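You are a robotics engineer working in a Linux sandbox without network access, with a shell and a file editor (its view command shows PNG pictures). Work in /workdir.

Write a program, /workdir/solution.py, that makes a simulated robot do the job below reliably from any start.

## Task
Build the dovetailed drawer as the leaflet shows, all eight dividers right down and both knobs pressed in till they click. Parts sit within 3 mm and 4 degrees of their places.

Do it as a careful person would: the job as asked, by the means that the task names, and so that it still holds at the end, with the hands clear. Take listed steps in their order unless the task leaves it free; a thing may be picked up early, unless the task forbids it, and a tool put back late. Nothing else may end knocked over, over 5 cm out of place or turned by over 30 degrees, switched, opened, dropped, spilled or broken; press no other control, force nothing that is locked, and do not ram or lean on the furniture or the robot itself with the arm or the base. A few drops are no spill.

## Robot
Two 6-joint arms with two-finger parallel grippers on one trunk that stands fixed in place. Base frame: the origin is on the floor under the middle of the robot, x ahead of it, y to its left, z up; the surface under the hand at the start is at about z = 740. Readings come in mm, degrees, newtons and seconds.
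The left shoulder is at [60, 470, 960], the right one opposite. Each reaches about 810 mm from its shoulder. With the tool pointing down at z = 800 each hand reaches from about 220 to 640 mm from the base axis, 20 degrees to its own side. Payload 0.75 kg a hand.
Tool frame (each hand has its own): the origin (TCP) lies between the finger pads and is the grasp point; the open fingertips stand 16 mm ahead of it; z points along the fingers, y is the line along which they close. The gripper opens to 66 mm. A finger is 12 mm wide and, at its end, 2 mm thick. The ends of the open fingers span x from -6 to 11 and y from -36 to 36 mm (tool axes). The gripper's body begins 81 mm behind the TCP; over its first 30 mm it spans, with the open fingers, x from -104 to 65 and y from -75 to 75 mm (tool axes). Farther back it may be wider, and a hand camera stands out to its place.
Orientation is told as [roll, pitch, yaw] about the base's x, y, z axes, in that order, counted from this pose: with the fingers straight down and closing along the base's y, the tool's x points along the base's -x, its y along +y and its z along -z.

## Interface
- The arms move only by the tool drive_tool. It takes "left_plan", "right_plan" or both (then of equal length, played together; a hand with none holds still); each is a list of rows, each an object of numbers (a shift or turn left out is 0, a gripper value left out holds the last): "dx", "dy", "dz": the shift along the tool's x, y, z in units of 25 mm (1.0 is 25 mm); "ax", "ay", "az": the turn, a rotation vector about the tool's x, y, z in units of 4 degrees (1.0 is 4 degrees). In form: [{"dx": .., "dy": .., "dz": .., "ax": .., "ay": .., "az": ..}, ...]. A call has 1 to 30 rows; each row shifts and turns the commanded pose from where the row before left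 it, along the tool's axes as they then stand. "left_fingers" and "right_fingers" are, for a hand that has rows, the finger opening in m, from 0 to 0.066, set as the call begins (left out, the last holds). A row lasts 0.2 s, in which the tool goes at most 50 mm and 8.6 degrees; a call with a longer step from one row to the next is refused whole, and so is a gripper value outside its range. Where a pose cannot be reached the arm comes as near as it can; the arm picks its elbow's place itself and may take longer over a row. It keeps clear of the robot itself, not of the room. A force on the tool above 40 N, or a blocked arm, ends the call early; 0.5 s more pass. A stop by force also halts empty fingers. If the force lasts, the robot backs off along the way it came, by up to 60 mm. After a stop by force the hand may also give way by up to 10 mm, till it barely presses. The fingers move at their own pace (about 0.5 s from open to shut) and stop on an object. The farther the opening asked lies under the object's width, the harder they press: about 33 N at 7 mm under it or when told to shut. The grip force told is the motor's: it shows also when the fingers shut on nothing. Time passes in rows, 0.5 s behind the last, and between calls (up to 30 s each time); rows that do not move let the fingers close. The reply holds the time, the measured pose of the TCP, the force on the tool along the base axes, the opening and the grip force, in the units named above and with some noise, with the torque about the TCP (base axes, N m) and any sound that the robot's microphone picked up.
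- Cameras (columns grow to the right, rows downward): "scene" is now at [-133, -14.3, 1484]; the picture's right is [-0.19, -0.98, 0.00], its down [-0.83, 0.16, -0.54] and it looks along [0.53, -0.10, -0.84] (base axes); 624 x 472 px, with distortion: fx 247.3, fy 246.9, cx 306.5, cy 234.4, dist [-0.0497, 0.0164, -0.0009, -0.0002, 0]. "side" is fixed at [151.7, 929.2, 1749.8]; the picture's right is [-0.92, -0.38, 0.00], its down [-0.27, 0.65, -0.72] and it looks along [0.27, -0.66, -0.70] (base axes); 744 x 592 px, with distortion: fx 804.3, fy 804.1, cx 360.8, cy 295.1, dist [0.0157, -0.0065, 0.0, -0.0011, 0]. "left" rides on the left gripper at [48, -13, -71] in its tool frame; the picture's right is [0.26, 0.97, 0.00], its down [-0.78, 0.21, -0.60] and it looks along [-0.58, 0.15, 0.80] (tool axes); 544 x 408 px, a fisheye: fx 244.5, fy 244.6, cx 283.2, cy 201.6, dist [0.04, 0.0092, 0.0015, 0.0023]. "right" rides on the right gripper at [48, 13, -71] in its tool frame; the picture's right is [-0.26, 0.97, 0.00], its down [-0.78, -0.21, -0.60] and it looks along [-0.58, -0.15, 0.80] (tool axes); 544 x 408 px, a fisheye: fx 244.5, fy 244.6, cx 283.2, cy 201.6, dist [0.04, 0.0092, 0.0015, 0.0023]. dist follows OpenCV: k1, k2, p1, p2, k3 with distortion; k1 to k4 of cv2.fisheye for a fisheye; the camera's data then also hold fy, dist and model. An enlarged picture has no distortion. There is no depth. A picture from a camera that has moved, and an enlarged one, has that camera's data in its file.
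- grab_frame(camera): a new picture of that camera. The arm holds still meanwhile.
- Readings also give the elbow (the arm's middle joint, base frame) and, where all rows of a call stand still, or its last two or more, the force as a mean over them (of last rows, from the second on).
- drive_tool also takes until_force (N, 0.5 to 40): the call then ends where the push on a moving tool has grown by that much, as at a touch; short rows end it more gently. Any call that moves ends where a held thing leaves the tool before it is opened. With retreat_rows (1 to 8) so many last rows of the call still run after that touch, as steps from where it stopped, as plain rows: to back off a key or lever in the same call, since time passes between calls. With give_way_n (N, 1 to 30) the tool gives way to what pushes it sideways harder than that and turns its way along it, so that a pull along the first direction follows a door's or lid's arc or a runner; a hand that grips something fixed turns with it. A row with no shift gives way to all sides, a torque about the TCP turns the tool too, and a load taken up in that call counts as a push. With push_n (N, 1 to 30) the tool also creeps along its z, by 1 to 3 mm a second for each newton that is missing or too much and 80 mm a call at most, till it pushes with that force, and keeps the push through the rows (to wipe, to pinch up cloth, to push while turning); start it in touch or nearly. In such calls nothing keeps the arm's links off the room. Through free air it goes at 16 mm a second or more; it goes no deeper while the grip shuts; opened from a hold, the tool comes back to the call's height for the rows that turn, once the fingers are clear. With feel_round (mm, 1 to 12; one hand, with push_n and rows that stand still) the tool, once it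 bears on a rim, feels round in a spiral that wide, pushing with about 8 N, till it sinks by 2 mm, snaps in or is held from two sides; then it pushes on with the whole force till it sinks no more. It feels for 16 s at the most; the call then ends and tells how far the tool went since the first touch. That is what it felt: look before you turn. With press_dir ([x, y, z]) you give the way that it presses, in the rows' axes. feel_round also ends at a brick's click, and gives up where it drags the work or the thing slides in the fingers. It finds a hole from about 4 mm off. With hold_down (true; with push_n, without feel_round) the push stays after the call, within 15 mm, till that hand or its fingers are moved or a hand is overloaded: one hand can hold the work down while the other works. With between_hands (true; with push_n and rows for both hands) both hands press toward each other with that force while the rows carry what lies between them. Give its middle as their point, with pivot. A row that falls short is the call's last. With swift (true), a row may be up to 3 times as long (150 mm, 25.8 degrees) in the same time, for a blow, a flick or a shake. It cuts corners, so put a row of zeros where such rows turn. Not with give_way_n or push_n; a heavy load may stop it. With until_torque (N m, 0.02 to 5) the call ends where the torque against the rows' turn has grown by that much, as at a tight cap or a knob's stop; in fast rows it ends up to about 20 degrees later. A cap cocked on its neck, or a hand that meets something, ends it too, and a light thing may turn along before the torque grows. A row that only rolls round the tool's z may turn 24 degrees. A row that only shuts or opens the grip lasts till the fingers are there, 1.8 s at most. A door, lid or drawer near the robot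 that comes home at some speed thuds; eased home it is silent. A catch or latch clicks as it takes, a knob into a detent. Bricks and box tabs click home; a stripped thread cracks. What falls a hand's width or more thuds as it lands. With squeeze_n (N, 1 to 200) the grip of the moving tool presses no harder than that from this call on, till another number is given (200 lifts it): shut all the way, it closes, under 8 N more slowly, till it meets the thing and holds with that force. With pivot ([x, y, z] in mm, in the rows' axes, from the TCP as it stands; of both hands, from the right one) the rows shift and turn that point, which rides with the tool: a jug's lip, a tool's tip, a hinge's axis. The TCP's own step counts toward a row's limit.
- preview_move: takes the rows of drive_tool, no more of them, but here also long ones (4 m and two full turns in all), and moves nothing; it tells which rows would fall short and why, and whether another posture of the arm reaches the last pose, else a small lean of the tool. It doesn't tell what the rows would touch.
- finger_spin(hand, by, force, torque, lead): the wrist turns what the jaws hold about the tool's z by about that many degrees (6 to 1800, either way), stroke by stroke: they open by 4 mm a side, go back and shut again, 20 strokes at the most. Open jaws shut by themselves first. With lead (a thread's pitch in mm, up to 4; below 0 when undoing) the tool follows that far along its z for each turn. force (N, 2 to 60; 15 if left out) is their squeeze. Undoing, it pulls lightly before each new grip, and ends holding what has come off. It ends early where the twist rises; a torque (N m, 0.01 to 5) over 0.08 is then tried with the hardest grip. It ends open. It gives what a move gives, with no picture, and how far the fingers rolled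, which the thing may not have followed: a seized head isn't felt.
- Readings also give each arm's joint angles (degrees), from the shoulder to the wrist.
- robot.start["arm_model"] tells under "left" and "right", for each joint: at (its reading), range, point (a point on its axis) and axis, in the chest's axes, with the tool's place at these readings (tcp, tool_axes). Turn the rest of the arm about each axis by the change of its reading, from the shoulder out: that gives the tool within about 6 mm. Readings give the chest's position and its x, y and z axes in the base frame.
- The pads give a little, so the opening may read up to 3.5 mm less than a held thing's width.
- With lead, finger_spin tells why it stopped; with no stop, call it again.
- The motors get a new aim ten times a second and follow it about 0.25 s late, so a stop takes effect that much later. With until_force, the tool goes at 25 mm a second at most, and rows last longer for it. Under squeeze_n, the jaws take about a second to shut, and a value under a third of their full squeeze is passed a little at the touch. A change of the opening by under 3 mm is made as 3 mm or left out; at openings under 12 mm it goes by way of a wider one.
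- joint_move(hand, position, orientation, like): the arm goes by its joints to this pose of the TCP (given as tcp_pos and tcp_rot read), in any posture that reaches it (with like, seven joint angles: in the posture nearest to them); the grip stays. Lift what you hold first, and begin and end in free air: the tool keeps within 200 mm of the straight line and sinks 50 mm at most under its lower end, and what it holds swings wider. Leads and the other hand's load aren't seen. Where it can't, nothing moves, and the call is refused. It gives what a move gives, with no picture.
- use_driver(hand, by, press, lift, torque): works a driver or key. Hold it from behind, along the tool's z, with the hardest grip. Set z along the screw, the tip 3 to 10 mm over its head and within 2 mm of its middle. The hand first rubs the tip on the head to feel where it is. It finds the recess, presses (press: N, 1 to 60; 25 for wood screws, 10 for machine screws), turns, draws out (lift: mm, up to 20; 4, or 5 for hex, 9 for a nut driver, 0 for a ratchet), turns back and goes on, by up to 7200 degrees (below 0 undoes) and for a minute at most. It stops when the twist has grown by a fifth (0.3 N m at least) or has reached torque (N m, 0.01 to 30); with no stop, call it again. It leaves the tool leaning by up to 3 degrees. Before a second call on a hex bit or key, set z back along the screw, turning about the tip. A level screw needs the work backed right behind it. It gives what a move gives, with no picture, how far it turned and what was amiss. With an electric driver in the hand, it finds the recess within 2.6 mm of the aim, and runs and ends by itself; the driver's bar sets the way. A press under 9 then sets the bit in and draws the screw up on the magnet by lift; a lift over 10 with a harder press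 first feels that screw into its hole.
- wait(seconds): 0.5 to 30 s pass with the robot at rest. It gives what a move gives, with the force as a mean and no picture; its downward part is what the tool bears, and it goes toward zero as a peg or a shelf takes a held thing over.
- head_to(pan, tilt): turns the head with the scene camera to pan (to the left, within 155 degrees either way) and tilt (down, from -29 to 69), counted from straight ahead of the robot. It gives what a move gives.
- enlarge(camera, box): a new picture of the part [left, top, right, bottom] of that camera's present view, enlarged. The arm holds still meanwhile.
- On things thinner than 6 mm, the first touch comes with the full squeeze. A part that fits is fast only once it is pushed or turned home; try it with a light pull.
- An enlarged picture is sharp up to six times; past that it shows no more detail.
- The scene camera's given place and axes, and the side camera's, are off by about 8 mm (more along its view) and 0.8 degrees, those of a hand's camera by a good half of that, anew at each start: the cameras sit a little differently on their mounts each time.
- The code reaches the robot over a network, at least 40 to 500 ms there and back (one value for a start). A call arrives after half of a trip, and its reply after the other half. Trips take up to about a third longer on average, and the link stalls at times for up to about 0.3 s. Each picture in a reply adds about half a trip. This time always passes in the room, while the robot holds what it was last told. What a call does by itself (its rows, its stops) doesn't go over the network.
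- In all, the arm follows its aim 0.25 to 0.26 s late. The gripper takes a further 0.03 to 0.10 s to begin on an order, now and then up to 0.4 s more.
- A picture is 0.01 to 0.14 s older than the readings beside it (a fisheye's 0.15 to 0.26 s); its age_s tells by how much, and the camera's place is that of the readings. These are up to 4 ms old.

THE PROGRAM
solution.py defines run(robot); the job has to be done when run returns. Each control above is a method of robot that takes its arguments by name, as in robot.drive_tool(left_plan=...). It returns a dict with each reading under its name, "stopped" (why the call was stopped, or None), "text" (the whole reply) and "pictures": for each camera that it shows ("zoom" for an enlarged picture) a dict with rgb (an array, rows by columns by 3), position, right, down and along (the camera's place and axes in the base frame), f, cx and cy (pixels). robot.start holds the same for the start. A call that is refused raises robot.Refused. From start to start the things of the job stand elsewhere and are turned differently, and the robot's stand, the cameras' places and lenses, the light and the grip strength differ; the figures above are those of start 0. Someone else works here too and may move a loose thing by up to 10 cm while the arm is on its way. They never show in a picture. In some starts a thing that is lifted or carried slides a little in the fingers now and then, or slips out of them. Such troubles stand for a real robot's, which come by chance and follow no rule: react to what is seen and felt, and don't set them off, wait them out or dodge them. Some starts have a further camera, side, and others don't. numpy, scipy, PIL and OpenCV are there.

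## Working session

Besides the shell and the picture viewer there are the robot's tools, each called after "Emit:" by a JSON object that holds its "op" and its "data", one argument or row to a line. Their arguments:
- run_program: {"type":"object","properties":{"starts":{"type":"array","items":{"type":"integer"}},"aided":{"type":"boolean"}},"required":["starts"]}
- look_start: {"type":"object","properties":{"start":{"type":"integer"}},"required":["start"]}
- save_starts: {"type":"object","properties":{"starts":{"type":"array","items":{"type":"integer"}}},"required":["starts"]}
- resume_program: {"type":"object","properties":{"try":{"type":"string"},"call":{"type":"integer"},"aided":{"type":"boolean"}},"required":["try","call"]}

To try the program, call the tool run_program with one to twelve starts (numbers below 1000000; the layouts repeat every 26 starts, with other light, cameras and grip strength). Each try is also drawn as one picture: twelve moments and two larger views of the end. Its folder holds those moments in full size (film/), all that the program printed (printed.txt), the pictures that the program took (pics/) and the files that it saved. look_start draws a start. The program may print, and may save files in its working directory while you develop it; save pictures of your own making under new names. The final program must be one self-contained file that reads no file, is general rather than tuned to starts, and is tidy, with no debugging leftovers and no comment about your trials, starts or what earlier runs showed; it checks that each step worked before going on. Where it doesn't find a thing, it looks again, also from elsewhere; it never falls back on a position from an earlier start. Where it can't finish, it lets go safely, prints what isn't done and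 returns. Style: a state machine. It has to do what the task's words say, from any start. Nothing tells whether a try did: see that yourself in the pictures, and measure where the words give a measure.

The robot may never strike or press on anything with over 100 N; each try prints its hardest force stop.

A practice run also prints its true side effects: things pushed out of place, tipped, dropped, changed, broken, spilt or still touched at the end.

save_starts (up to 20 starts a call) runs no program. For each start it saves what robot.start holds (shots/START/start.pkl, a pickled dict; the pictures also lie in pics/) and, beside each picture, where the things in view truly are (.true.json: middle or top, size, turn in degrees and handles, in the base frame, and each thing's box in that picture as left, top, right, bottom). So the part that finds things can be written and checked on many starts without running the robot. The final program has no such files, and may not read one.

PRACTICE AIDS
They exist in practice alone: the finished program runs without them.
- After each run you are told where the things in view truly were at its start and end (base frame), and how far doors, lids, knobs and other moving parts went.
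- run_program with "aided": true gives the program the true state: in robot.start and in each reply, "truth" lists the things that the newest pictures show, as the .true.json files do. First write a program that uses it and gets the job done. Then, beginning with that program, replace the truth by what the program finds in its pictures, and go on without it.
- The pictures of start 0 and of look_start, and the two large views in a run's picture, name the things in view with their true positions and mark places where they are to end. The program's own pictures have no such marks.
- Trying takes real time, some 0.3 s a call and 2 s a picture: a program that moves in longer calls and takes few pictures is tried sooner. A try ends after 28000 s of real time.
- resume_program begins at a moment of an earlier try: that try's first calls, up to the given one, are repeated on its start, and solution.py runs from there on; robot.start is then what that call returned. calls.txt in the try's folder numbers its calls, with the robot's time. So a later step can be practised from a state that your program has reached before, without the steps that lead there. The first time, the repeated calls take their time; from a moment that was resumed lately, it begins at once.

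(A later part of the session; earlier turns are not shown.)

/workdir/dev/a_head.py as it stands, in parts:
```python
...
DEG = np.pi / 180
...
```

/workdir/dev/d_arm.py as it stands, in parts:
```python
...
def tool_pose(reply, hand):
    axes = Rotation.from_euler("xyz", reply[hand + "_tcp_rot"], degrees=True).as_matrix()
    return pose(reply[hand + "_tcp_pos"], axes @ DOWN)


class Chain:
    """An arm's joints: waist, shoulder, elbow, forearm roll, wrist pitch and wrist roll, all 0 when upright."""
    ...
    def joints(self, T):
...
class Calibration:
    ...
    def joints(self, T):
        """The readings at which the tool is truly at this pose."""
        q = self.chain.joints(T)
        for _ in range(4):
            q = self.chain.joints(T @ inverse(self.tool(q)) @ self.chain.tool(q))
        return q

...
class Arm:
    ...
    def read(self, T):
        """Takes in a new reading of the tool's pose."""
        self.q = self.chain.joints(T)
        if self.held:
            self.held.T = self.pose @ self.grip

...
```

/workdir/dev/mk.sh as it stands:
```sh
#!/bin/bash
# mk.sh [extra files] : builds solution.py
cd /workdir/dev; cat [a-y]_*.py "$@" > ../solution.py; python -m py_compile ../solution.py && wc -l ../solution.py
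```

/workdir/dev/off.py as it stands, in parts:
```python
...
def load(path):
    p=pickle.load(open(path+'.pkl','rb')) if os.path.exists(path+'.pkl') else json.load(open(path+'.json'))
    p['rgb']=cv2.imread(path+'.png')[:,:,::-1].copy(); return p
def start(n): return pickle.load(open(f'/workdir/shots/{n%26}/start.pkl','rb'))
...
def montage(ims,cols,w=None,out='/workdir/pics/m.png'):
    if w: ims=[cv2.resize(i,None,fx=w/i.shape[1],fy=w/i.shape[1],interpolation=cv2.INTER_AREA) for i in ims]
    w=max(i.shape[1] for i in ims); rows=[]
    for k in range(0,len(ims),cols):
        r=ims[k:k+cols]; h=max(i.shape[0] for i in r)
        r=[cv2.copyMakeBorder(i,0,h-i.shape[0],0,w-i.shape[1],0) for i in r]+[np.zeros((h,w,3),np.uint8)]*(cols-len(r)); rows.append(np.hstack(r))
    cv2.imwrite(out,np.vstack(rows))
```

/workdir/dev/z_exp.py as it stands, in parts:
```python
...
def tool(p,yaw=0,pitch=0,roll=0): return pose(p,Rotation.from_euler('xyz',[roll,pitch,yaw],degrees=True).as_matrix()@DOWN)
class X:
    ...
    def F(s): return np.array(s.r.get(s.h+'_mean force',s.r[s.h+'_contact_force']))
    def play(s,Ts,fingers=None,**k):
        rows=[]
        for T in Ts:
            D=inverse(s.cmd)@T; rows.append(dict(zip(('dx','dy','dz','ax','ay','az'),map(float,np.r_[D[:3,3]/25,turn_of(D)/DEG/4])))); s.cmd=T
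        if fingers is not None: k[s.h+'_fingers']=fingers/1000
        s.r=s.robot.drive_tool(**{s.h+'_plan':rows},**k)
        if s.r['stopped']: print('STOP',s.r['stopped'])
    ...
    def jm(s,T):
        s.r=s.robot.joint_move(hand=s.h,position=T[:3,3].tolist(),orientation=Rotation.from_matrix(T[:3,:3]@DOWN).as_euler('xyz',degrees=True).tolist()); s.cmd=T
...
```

View /workdir/pics/m.png

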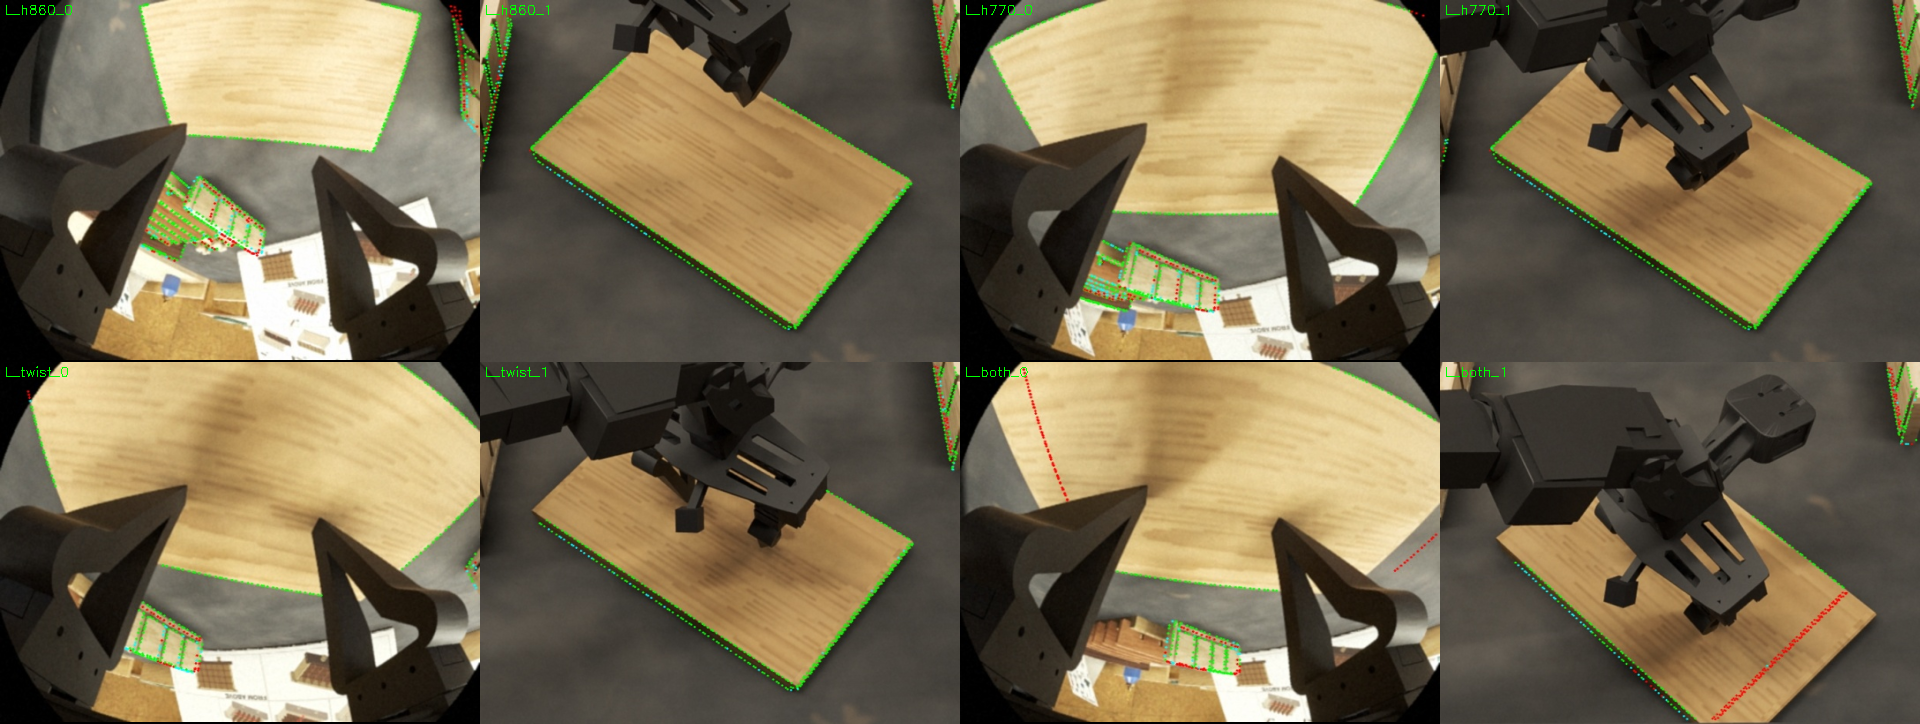

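View /workdir/runs/013_start27/film.png

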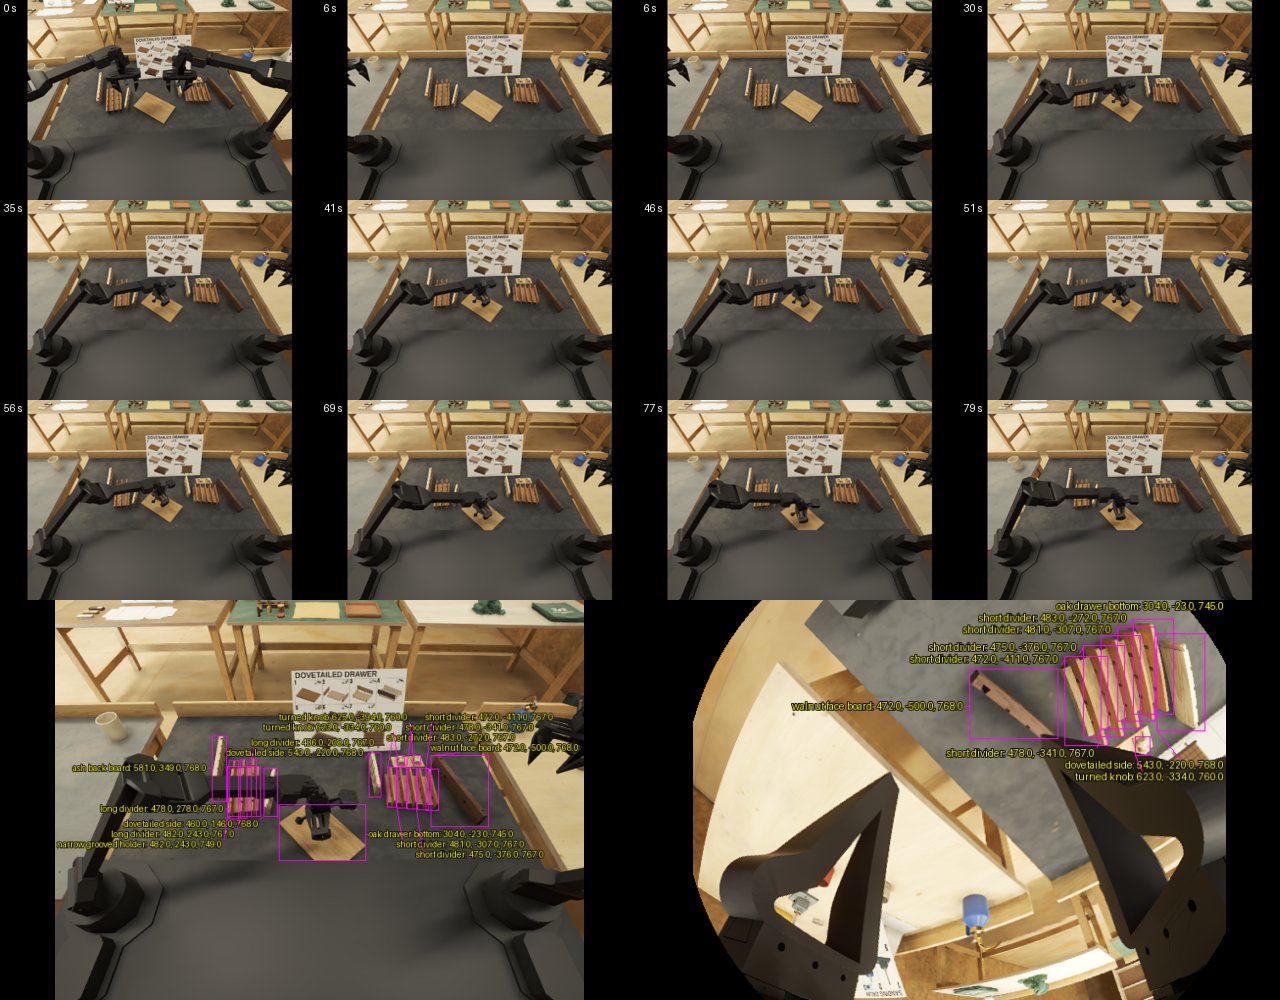

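```bash
cd /workdir/dev; cat > e9.py <<'E'
def run(robot):
    x=X(robot,'left'); T=tool([360,30,830],0,0,0); x.jm(T); q0=x.c.joints(T); rng=np.random.default_rng(1); log=[]
    def rec(tag):
        log.append((tag,x.r['t'],x.c.joints(x.cmd),x.r['left_tcp_pos'],x.r['left_tcp_rot'],x.r['left_joint angles'],x.F()))
    for k in range(6): x.play([x.cmd]); rec('still')
    amp=np.array([.5,2.2,1.2,.7,.9,.7])*DEG
    # slow triangle in steps
    for k in range(48):
        ph=(k/24+.25+np.array([0,0,.5,0,.25,.5]))%1; tri=np.abs(ph-.5)*4-1
        x.play([x.c.tool(q0+amp*tri)]*2); rec('tri')
    q=x.c.joints(x.cmd)
    for k in range(70):
        q=np.clip(q+amp*rng.normal(size=6)*rng.choice([.15,.5,1]),q0-2*amp,q0+2*amp)
        x.play([x.c.tool(q)]*2); rec('rnd')
        if k%7==0: x.play([x.cmd]*2); rec('hold')
    pickle.dump(log,open('log.pkl','wb'))
E
./mk.sh z_exp.py e9.py
```

```text
1100 ../solution.py
```

Emit:
{"op": "run_program", "data": {
  "starts": [27]
}}

```text
start 27: the program ran to its end; ended at 141 s after 135 calls; force stops 0; side effects: none; picture: runs/014_start27/film.png
truly, at the start (base frame, mm): oak drawer bottom middle [398.0, -32.0, 745.0], turned 52.0 degrees; dovetailed side middle [460.0, 146.0, 768.0], turned -95.0 degrees; dovetailed side middle [543.0, -220.0, 768.0], turned 90.0 degrees; ash back board middle [581.0, 349.0, 768.0], turned -174.0 degrees; walnut face board middle [472.0, -500.0, 768.0], turned -164.0 degrees; long divider middle [478.0, 278.0, 767.0], turned 6.0 degrees; long divider middle [482.0, 243.0, 767.0], turned 6.0 degrees; long divider middle [486.0, 208.0, 767.0], turned 6.0 degrees; short divider middle [483.0, -272.0, 767.0], turned -5.0 degrees; short divider middle [481.0, -307.0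, 767.0], turned -5.0 degrees; short divider middle [478.0, -341.0, 767.0], turned -5.0 degrees; short divider middle [475.0, -376.0, 767.0], turned -5.0 degrees; short divider middle [472.0, -411.0, 767.0], turned -5.0 degrees; turned knob middle [623.0, -334.0, 760.0], turned -88.0 degrees; turned knob middle [625.0, -394.0, 760.0], turned -88.0 degrees; narrow grooved holder middle [482.0, 243.0, 749.0], turned -84.0 degrees
truly, at the end (base frame, mm): oak drawer bottom middle [398.0, -32.0, 745.0], turned 52.0 degrees; dovetailed side middle [460.0, 146.0, 768.0], turned -95.0 degrees; dovetailed side middle [543.0, -220.0, 768.0], turned 90.0 degrees; ash back board middle [581.0, 349.0, 768.0], turned -174.0 degrees; walnut face board middle [472.0, -500.0, 768.0], turned -164.0 degrees; long divider middle [478.0, 278.0, 767.0], turned 6.0 degrees; long divider middle [482.0, 243.0, 767.0], turned 6.0 degrees; long divider middle [486.0, 208.0, 767.0], turned 6.0 degrees; short divider middle [483.0, -272.0, 767.0], turned -5.0 degrees; short divider middle [481.0, -307.0, 767.0], turned -5.0 degrees; short divider middle [478.0, -341.0, 767.0], turned -5.0 degrees; short divider middle [475.0, -376.0, 767.0], turned -5.0 degrees; short divider middle [472.0, -411.0, 767.0], turned -5.0 degrees; turned knob middle [623.0, -334.0, 760.0], turned -88.0 degrees; turned knob middle [625.0, -394.0, 760.0], turned -88.0 degrees; narrow grooved holder middle [482.0, 243.0, 749.0], turned -84.0 degrees
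```

```bash
cd /workdir/dev; cat >> off.py <<'E'
def plot(series,size=(460,330),title=''):
    im=np.full((size[1],size[0],3),255,np.uint8); P=np.vstack([np.c_[x,y] for x,y,*_ in series]); lo,hi=P.min(0),P.max(0); hi=hi+1e-9
    f=lambda x,y:np.c_[40+(np.array(x)-lo[0])/(hi[0]-lo[0])*(size[0]-50),size[1]-25-(np.array(y)-lo[1])/(hi[1]-lo[1])*(size[1]-45)].astype(np.int32)
    for (x,y,*o),c in zip(series,[(200,0,0),(0,0,220),(0,150,0),(0,140,200),(150,0,150),(90,90,90)]*5):
        p=f(x,y)
        if not o: cv2.polylines(im,[p],False,c,1,cv2.LINE_AA)
        for q in p: cv2.circle(im,tuple(map(int,q)),2,c,-1)
    for t,at in((title,(60,14)),('%.2f'%lo[0],(35,size[1]-6)),('%.2f'%hi[0],(size[0]-50,size[1]-6)),('%.2f'%lo[1],(0,size[1]-25)),('%.2f'%hi[1],(0,25))): cv2.putText(im,t,at,0,.42,(0,0,0),1)
    return im
E
cat > /tmp/s1.py <<'E'
exec(open('/workdir/dev/off.py').read())
log=pickle.load(open('/workdir/runs/014_start27/log.pkl','rb')); c=Chain(start(1),'left')
tag=np.array([l[0] for l in log]); C=np.array([l[2] for l in log])/DEG
Q=np.array([c.joints(tool_pose({'l_tcp_pos':l[3],'l_tcp_rot':l[4]},'l')) for l in log])/DEG
J=np.array([l[5] for l in log])[:,[0,1,3,4,5,6]]
for l in log[:6]: print(l[1],l[3],l[4],l[5])
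print(Q[:6]); 
K=[]
for j in range(6):
    s=np.sign(np.corrcoef(Q[:,j],J[:,j])[0,1]); d=Q[:,j]-s*J[:,j]; print(j,s,d.mean().round(2),d.std().round(3)); K.append(s*J[:,j]+d.mean())
K=np.array(K).T
t=tag=='tri'; r=(tag=='rnd')|(tag=='hold')
montage([plot([(C[t,j],Q[t,j]),(C[t,j],K[t,j])],title=str(j)) for j in range(6)]+[plot([(np.diff(K[:,j])[r[1:]].clip(-1,1),(K-C)[r,j],'o')],title='lag vs move %d'%j) for j in range(6)],3)
E
python /tmp/s1.py
```

```text
2.1 [357.4, 35.4, 823.0] [1.1, 0.8, 0.2] [55.6, 44.4, 0.0, 67.2, 0.1, 69.9, 55.7]
2.9 [357.5, 35.1, 823.1] [1.1, 0.8, 0.2] [55.6, 44.4, 0.0, 67.1, 0.1, 69.9, 55.7]
3.8 [357.6, 34.9, 823.2] [1.1, 0.8, 0.2] [55.6, 44.4, 0.0, 67.1, 0.1, 69.9, 55.7]
4.6 [357.5, 34.7, 823.1] [1.0, 0.7, 0.2] [55.6, 44.4, 0.0, 67.0, 0.1, 69.9, 55.7]
5.5 [357.6, 34.5, 823.2] [1.0, 0.7, 0.1] [55.6, 44.4, 0.0, 67.0, 0.1, 69.8, 55.7]
6.3 [357.7, 34.3, 823.2] [1.0, 0.7, 0.1] [55.6, 44.5, 0.0, 66.9, 0.1, 69.8, 55.7]
[[-55.61  55.55  56.01  -0.05  69.80 -55.78]
 [-55.62  55.61  55.89  -0.05  69.87 -55.79]
 [-55.62  55.65  55.79  -0.05  69.92 -55.80]
 [-55.65  55.57  55.95  -0.02  69.70 -55.84]
 [-55.66  55.61  55.85  -0.02  69.75 -55.74]
 [-55.66  55.66  55.76  -0.02  69.80 -55.75]]
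0 -1.0 -0.01 0.033
1 1.0 11.19 0.04
2 1.0 -11.16 0.064
3 -1.0 0.04 0.042
4 1.0 -0.06 0.059
5 -1.0 -0.08 0.047
```

View /workdir/pics/m.png

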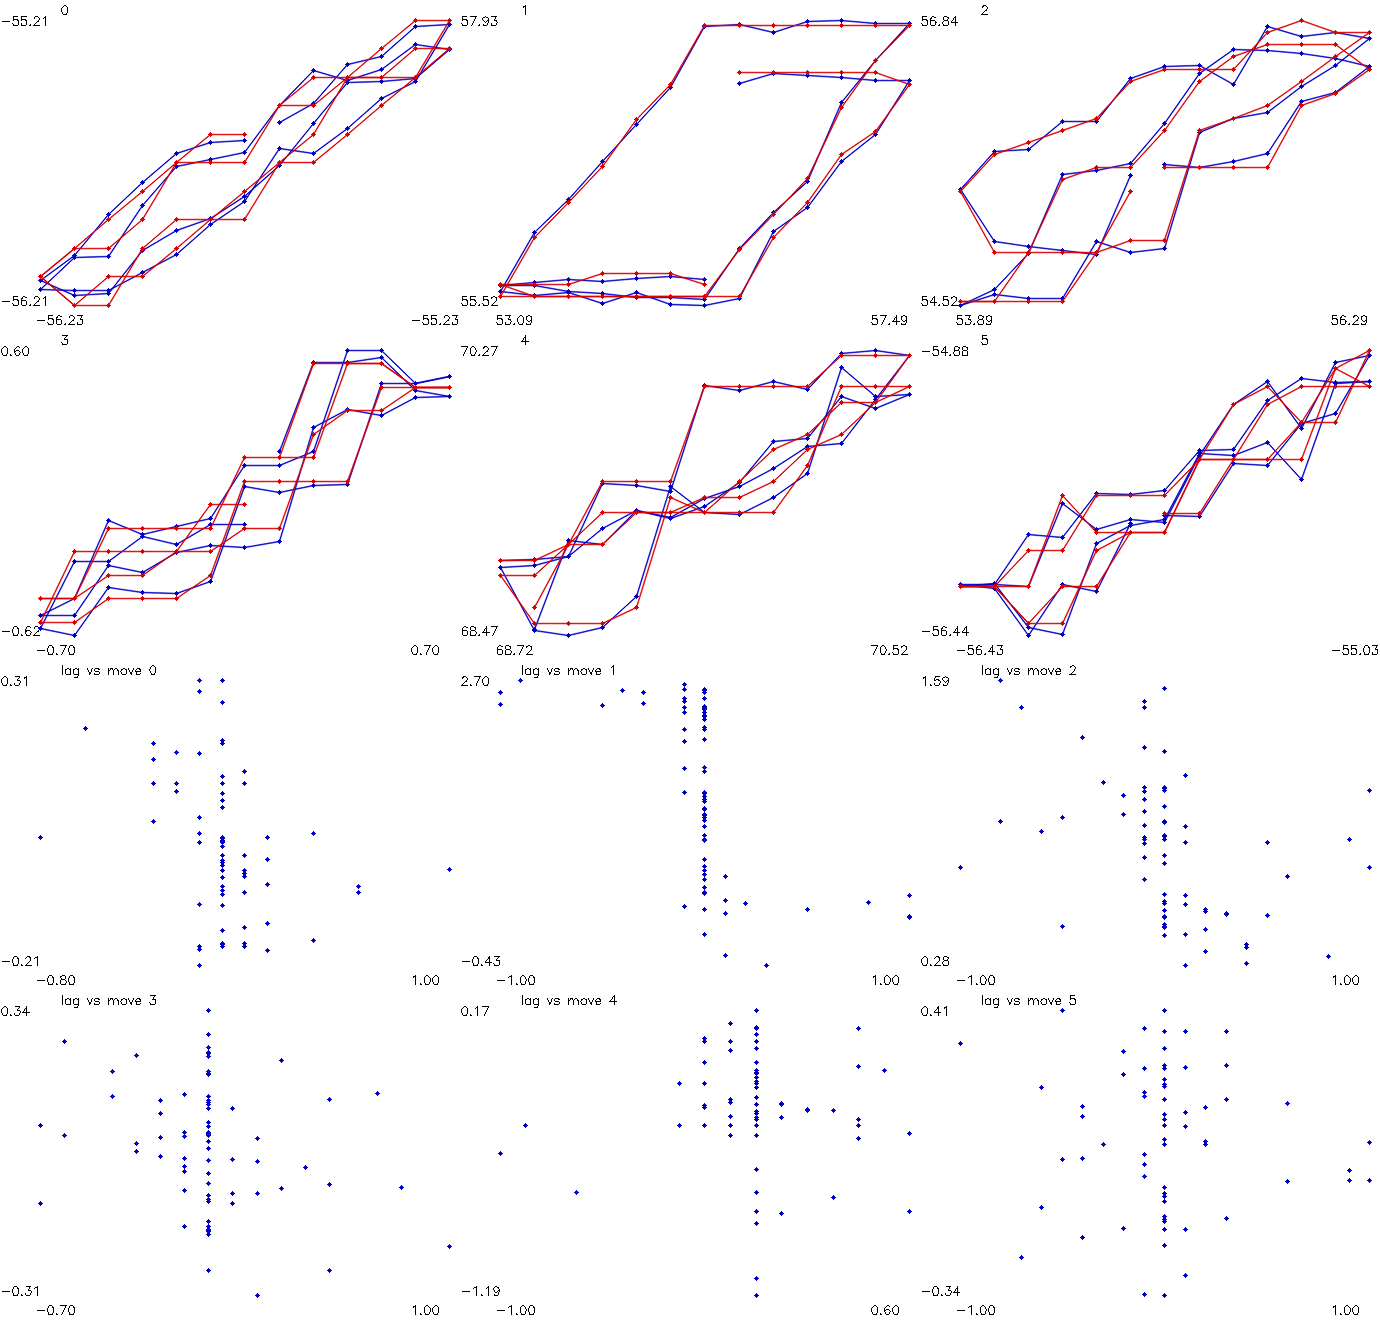

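```bash
cd /workdir/dev; cat >> /tmp/s1.py <<'E'
E=(Q+K)/2
for i in range(7,75): print(tag[i],(C[i]-C[i-1]),(E[i]-E[i-1]).round(1),(E[i]-C[i]))
E
python /tmp/s1.py | tail -68
```

```text
tri [-0.08 -0.37  0.20 -0.12  0.15  0.12] [-0.00  0.10 -0.00 -0.00  0.00 -0.00] [ 0.19  0.85  0.35  0.01  0.07 -0.17]
tri [-0.08 -0.37  0.20 -0.12  0.15  0.12] [-0.10 -0.00  0.00 -0.10  0.10  0.30] [ 0.20  1.21  0.18 -0.01 -0.02  0.01]
tri [-0.08 -0.37  0.20 -0.12  0.15  0.12] [-0.10 -0.00  0.00  0.00  0.20 -0.00] [ 0.18  1.56  0.01  0.12  0.02 -0.11]
tri [-0.08 -0.37  0.20 -0.12  0.15  0.12] [-0.10 -0.00  0.50 -0.10  0.10  0.20] [ 0.16  1.89  0.28  0.18 -0.08 -0.01]
tri [-0.08 -0.37  0.20 -0.12  0.15  0.12] [-0.10 -0.00  0.10  0.00 -0.00  0.00] [ 0.12  2.24  0.16  0.30 -0.25 -0.10]
tri [-0.08 -0.37  0.20 -0.12  0.15  0.12] [-0.10 -0.00  0.20 -0.30  0.10  0.40] [ 0.11  2.59  0.17  0.12 -0.29  0.14]
tri [ 0.08  0.37 -0.20  0.12  0.15 -0.12] [-0.10 -0.00  0.10 -0.00  0.00 -0.10] [-0.05  2.18  0.50 -0.01 -0.40  0.19]
tri [ 0.08  0.37 -0.20  0.12  0.15 -0.12] [ 0.00 -0.00  0.00  0.20  0.10 -0.30] [-0.13  1.79  0.72  0.03 -0.44 -0.03]
tri [ 0.08  0.37 -0.20  0.12  0.15 -0.12] [ 0.20 -0.00  0.00 -0.00  0.20  0.20] [-0.04  1.41  0.93 -0.10 -0.42  0.32]
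tri [ 0.08  0.37 -0.20  0.12  0.15 -0.12] [ 0.10 -0.00 -0.00 -0.00  0.10 -0.10] [-0.03  1.03  1.09 -0.22 -0.51  0.32]
tri [ 0.08  0.37 -0.20  0.12  0.15 -0.12] [ 0.00 -0.00 -0.20  0.10  0.20 -0.30] [-0.10  0.66  1.09 -0.26 -0.42  0.15]
tri [ 0.08  0.37 -0.20  0.12  0.15 -0.12] [ 0.10 -0.00 -0.40  0.40  0.30 -0.40] [-0.09  0.28  0.89  0.03 -0.28 -0.12]
tri [ 0.08  0.37 -0.20  0.12 -0.15 -0.12] [ 0.10  0.40 -0.30 -0.00  0.00  0.00] [-0.07  0.33  0.77 -0.10 -0.12  0.01]
tri [ 0.08  0.37 -0.20  0.12 -0.15 -0.12] [ 0.10  0.30 -0.00  0.00 -0.00 -0.00] [-0.03  0.27  0.94 -0.21  0.02  0.10]
tri [ 0.08  0.37 -0.20  0.12 -0.15 -0.12] [ 0.20  0.30 -0.10  0.00 -0.20  0.20] [ 0.06  0.19  1.08 -0.32 -0.04  0.38]
tri [ 0.08  0.37 -0.20  0.12 -0.15 -0.12] [ 0.00  0.60 -0.60  0.40  0.00 -0.50] [-0.02  0.45  0.66 -0.02  0.13  0.02]
tri [ 0.08  0.37 -0.20  0.12 -0.15 -0.12] [ 0.00  0.40 -0.40  0.00 -0.00  0.00] [-0.10  0.46  0.51 -0.14  0.25  0.15]
tri [ 0.08  0.37 -0.20  0.12 -0.15 -0.12] [ 0.10  0.30 -0.10  0.00  0.00 -0.00] [-0.08  0.40  0.64 -0.24  0.42  0.26]
tri [-0.08 -0.37  0.20 -0.12 -0.15  0.12] [ 0.00  0.00  0.00 -0.00 -0.60  0.00] [ 0.01  0.77  0.49 -0.14 -0.06  0.15]
tri [-0.08 -0.37  0.20 -0.12 -0.15  0.12] [-0.10  0.00 -0.00  0.10  0.00 -0.20] [-0.00  1.15  0.27  0.10  0.10 -0.19]
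tri [-0.08 -0.37  0.20 -0.12 -0.15  0.12] [-0.00 -0.00 -0.00 -0.00  0.00 -0.00] [ 0.06  1.51  0.07  0.22  0.26 -0.32]
tri [-0.08 -0.37  0.20 -0.12 -0.15  0.12] [ 0.00 -0.00  0.40 -0.40 -0.40  0.40] [ 0.16  1.83  0.31 -0.08 -0.02  0.01]
tri [-0.08 -0.37  0.20 -0.12 -0.15  0.12] [-0.10  0.00  0.00 -0.00 -0.10  0.10] [ 0.14  2.23  0.11  0.00 -0.00 -0.01]
tri [-0.08 -0.37  0.20 -0.12 -0.15  0.12] [-0.20 -0.00  0.00  0.00 -0.00  0.00] [ 0.04  2.59 -0.08  0.12  0.14 -0.11]
tri [-0.08 -0.37  0.20 -0.12  0.15  0.12] [-0.00 -0.50  0.90 -0.30 -0.30  0.40] [ 0.11  2.45  0.65 -0.03 -0.36  0.16]
tri [-0.08 -0.37  0.20 -0.12  0.15  0.12] [-0.00 -0.30  0.10 -0.00 -0.00 -0.00] [ 0.18  2.51  0.56  0.07 -0.52  0.03]
tri [-0.08 -0.37  0.20 -0.12  0.15  0.12] [-0.20 -0.40  0.10 -0.00  0.00  0.00] [ 0.09  2.52  0.43  0.18 -0.65 -0.05]
tri [-0.08 -0.37  0.20 -0.12  0.15  0.12] [-0.10 -0.30  0.20  0.00  0.10 -0.10] [ 0.04  2.57  0.43  0.32 -0.65 -0.27]
tri [-0.08 -0.37  0.20 -0.12  0.15  0.12] [-0.00 -0.30  0.20 -0.30  0.70  0.50] [ 0.12  2.65  0.42  0.12 -0.10  0.13]
tri [-0.08 -0.37  0.20 -0.12  0.15  0.12] [-0.10 -0.50  0.20 -0.00 -0.10 -0.00] [ 0.10  2.52  0.43  0.20 -0.38 -0.03]
tri [ 0.08  0.37 -0.20  0.12  0.15 -0.12] [-0.10 -0.00  0.00 -0.00 -0.00 -0.00] [-0.04  2.13  0.66  0.09 -0.54  0.08]
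tri [ 0.08  0.37 -0.20  0.12  0.15 -0.12] [ 0.00  0.00  0.00  0.20  0.10  0.00] [-0.07  1.78  0.89  0.13 -0.63  0.21]
tri [ 0.08  0.37 -0.20  0.12  0.15 -0.12] [ 0.00 -0.00 -0.00 -0.00  0.20 -0.10] [-0.12  1.37  1.08 -0.01 -0.56  0.22]
tri [ 0.08  0.37 -0.20  0.12  0.15 -0.12] [ 0.10  0.00 -0.40  0.10  0.60 -0.30] [-0.12  1.05  0.90 -0.03 -0.12  0.05]
tri [ 0.08  0.37 -0.20  0.12  0.15 -0.12] [ 0.10 -0.10  0.10  0.00 -0.10 -0.00] [-0.11  0.63  1.17 -0.13 -0.36  0.16]
tri [ 0.08  0.37 -0.20  0.12  0.15 -0.12] [ 0.00 -0.00 -0.00  0.00  0.00 -0.20] [-0.15  0.26  1.37 -0.20 -0.51  0.07]
tri [ 0.08  0.37 -0.20  0.12 -0.15 -0.12] [ 0.20  0.00 -0.10  0.00 -0.10 -0.00] [-0.04 -0.08  1.47 -0.31 -0.45  0.18]
tri [ 0.08  0.37 -0.20  0.12 -0.15 -0.12] [-0.00  0.50 -0.30  0.40  0.00  0.00] [-0.13  0.09  1.34  0.02 -0.26  0.30]
tri [ 0.08  0.37 -0.20  0.12 -0.15 -0.12] [ 0.10  0.30 -0.00  0.10 -0.20 -0.30] [-0.12 -0.02  1.50 -0.01 -0.35  0.14]
tri [ 0.08  0.37 -0.20  0.12 -0.15 -0.12] [ 0.10  0.40 -0.20 -0.00 -0.10  0.00] [-0.10  0.00  1.53 -0.14 -0.26  0.27]
tri [ 0.08  0.37 -0.20  0.12 -0.15 -0.12] [ 0.10  0.20 -0.10  0.10 -0.20 -0.20] [-0.11 -0.15  1.67 -0.17 -0.34  0.15]
tri [ 0.08  0.37 -0.20  0.12 -0.15 -0.12] [ 0.20  0.40 -0.30  0.00 -0.20 -0.00] [ 0.01 -0.09  1.56 -0.28 -0.36  0.26]
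tri [-0.08 -0.37  0.20 -0.12 -0.15  0.12] [-0.00  0.00 -0.50  0.00 -0.00 -0.00] [ 0.09  0.33  0.91 -0.15 -0.25  0.14]
tri [-0.08 -0.37  0.20 -0.12 -0.15  0.12] [-0.10  0.00 -0.00  0.10  0.00 -0.20] [ 0.07  0.71  0.68  0.09 -0.07 -0.21]
tri [-0.08 -0.37  0.20 -0.12 -0.15  0.12] [-0.10  0.00 -0.00 -0.00 -0.20  0.20] [ 0.09  1.09  0.47  0.19 -0.13 -0.09]
tri [-0.08 -0.37  0.20 -0.12 -0.15  0.12] [-0.10  0.00 -0.00 -0.00  0.00 -0.00] [ 0.06  1.46  0.25  0.31  0.03 -0.22]
tri [-0.08 -0.37  0.20 -0.12 -0.15  0.12] [-0.00 -0.00  0.60 -0.40 -0.50  0.30] [ 0.11  1.78  0.62  0.03 -0.30 -0.00]
rnd [ 0.03  0.27  0.06 -0.14  0.12  0.05] [-0.00 -0.00 -0.00 -0.10  0.00 -0.00] [ 0.03  1.48  0.53  0.08 -0.38 -0.08]
hold [ 0.00  0.00  0.00  0.00  0.00  0.00] [-0.00 -0.00  0.10 -0.00 -0.00 -0.00] [ 0.03  1.47  0.61  0.08 -0.40 -0.08]
rnd [ 0.29  0.80  0.35  0.02  0.49 -0.52] [ 0.10 -0.00  0.20 -0.00  0.50 -0.20] [-0.20  0.65  0.48  0.05 -0.43  0.20]
rnd [-0.04 -0.53  0.36  0.01 -0.13 -0.27] [ 0.10  0.00  0.50 -0.10 -0.00 -0.50] [-0.07  1.18  0.67 -0.04 -0.31 -0.02]
rnd [ 0.00 -0.09  0.23  0.11 -0.37 -0.20] [ 0.00  0.00 -0.00  0.10 -0.00  0.00] [-0.06  1.28  0.43 -0.09  0.06  0.19]
rnd [-0.04 -0.46  0.13  0.08  0.95 -0.34] [ 0.00 -0.00  0.20  0.00  0.10 -0.40] [-0.01  1.74  0.50 -0.14 -0.79  0.13]
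rnd [ 0.68  1.42  0.80 -0.36 -1.48  0.12] [ 0.60 -0.10  1.00 -0.20 -1.20  0.10] [-0.10  0.22  0.75 -0.01 -0.50  0.11]
rnd [ 0.00 -2.70 -0.82 -0.05 -0.64 -0.07] [-0.10 -0.50 -0.00  0.00 -0.20 -0.40] [-0.17  2.40  1.55  0.08 -0.01 -0.22]
rnd [ 0.00 -0.56  0.36  0.31  0.14 -0.05] [-0.00 -0.40 -0.10 -0.00 -0.00  0.00] [-0.17  2.59  1.12 -0.25 -0.18 -0.17]
hold [ 0.00  0.00  0.00  0.00  0.00  0.00] [ 0.00 -0.00 -0.10  0.00  0.10  0.00] [-0.15  2.57  1.06 -0.25 -0.11 -0.15]
rnd [-0.00 -0.17  0.16 -0.11  0.12  0.00] [ 0.00 -0.30  0.00  0.00 -0.10 -0.00] [-0.11  2.46  0.92 -0.14 -0.30 -0.16]
rnd [-0.08  0.06  0.16 -0.34 -0.27  0.07] [-0.10 -0.00 -0.10 -0.00  0.00 -0.00] [-0.09  2.40  0.67  0.21  0.01 -0.23]
rnd [-0.12  0.26  0.46 -0.58  0.11  0.43] [-0.00 -0.10  0.20 -0.70 -0.20  0.60] [ 0.03  2.08  0.46  0.08 -0.26 -0.02]
rnd [-0.41  1.65  0.30  0.63 -0.11 -0.50] [-0.30 -0.10  0.40  0.70 -0.20 -0.70] [ 0.11  0.36  0.55  0.14 -0.39 -0.23]
rnd [-0.01 -0.15  0.05  0.02  0.00 -0.00] [-0.10  0.00 -0.10  0.00  0.10 -0.10] [ 0.01  0.54  0.43  0.15 -0.32 -0.35]
rnd [ 0.05 -0.21 -0.00  0.05  0.06  0.09] [-0.00 -0.00  0.10 -0.10  0.10  0.60] [-0.05  0.75  0.51  0.01 -0.33  0.17]
rnd [ 0.13 -0.21 -0.31  0.74 -0.06 -0.09] [ 0.00 -0.00  0.00  0.50 -0.10  0.10] [-0.14  0.95  0.85 -0.23 -0.37  0.34]
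hold [ 0.00  0.00  0.00  0.00  0.00  0.00] [ 0.10 -0.00  0.00 -0.00 -0.00 -0.00] [-0.07  0.95  0.86 -0.23 -0.37  0.32]
rnd [-0.36  0.37 -0.39  0.30  0.00  0.23] [-0.20 -0.00  0.00  0.50 -0.00  0.00] [ 0.11  0.58  1.26 -0.04 -0.41  0.10]
rnd [ 0.09  0.13 -0.16 -0.16  0.24 -0.01] [-0.00  0.10 -0.30 -0.10  0.50  0.00] [ 0.00  0.54  1.09  0.03 -0.12  0.12]
rnd [ 0.01 -0.06  0.15  0.00  0.00 -0.08] [ 0.00 -0.00 -0.00 -0.00 -0.00  0.00] [ 0.00  0.59  0.90  0.00 -0.15  0.22]
```

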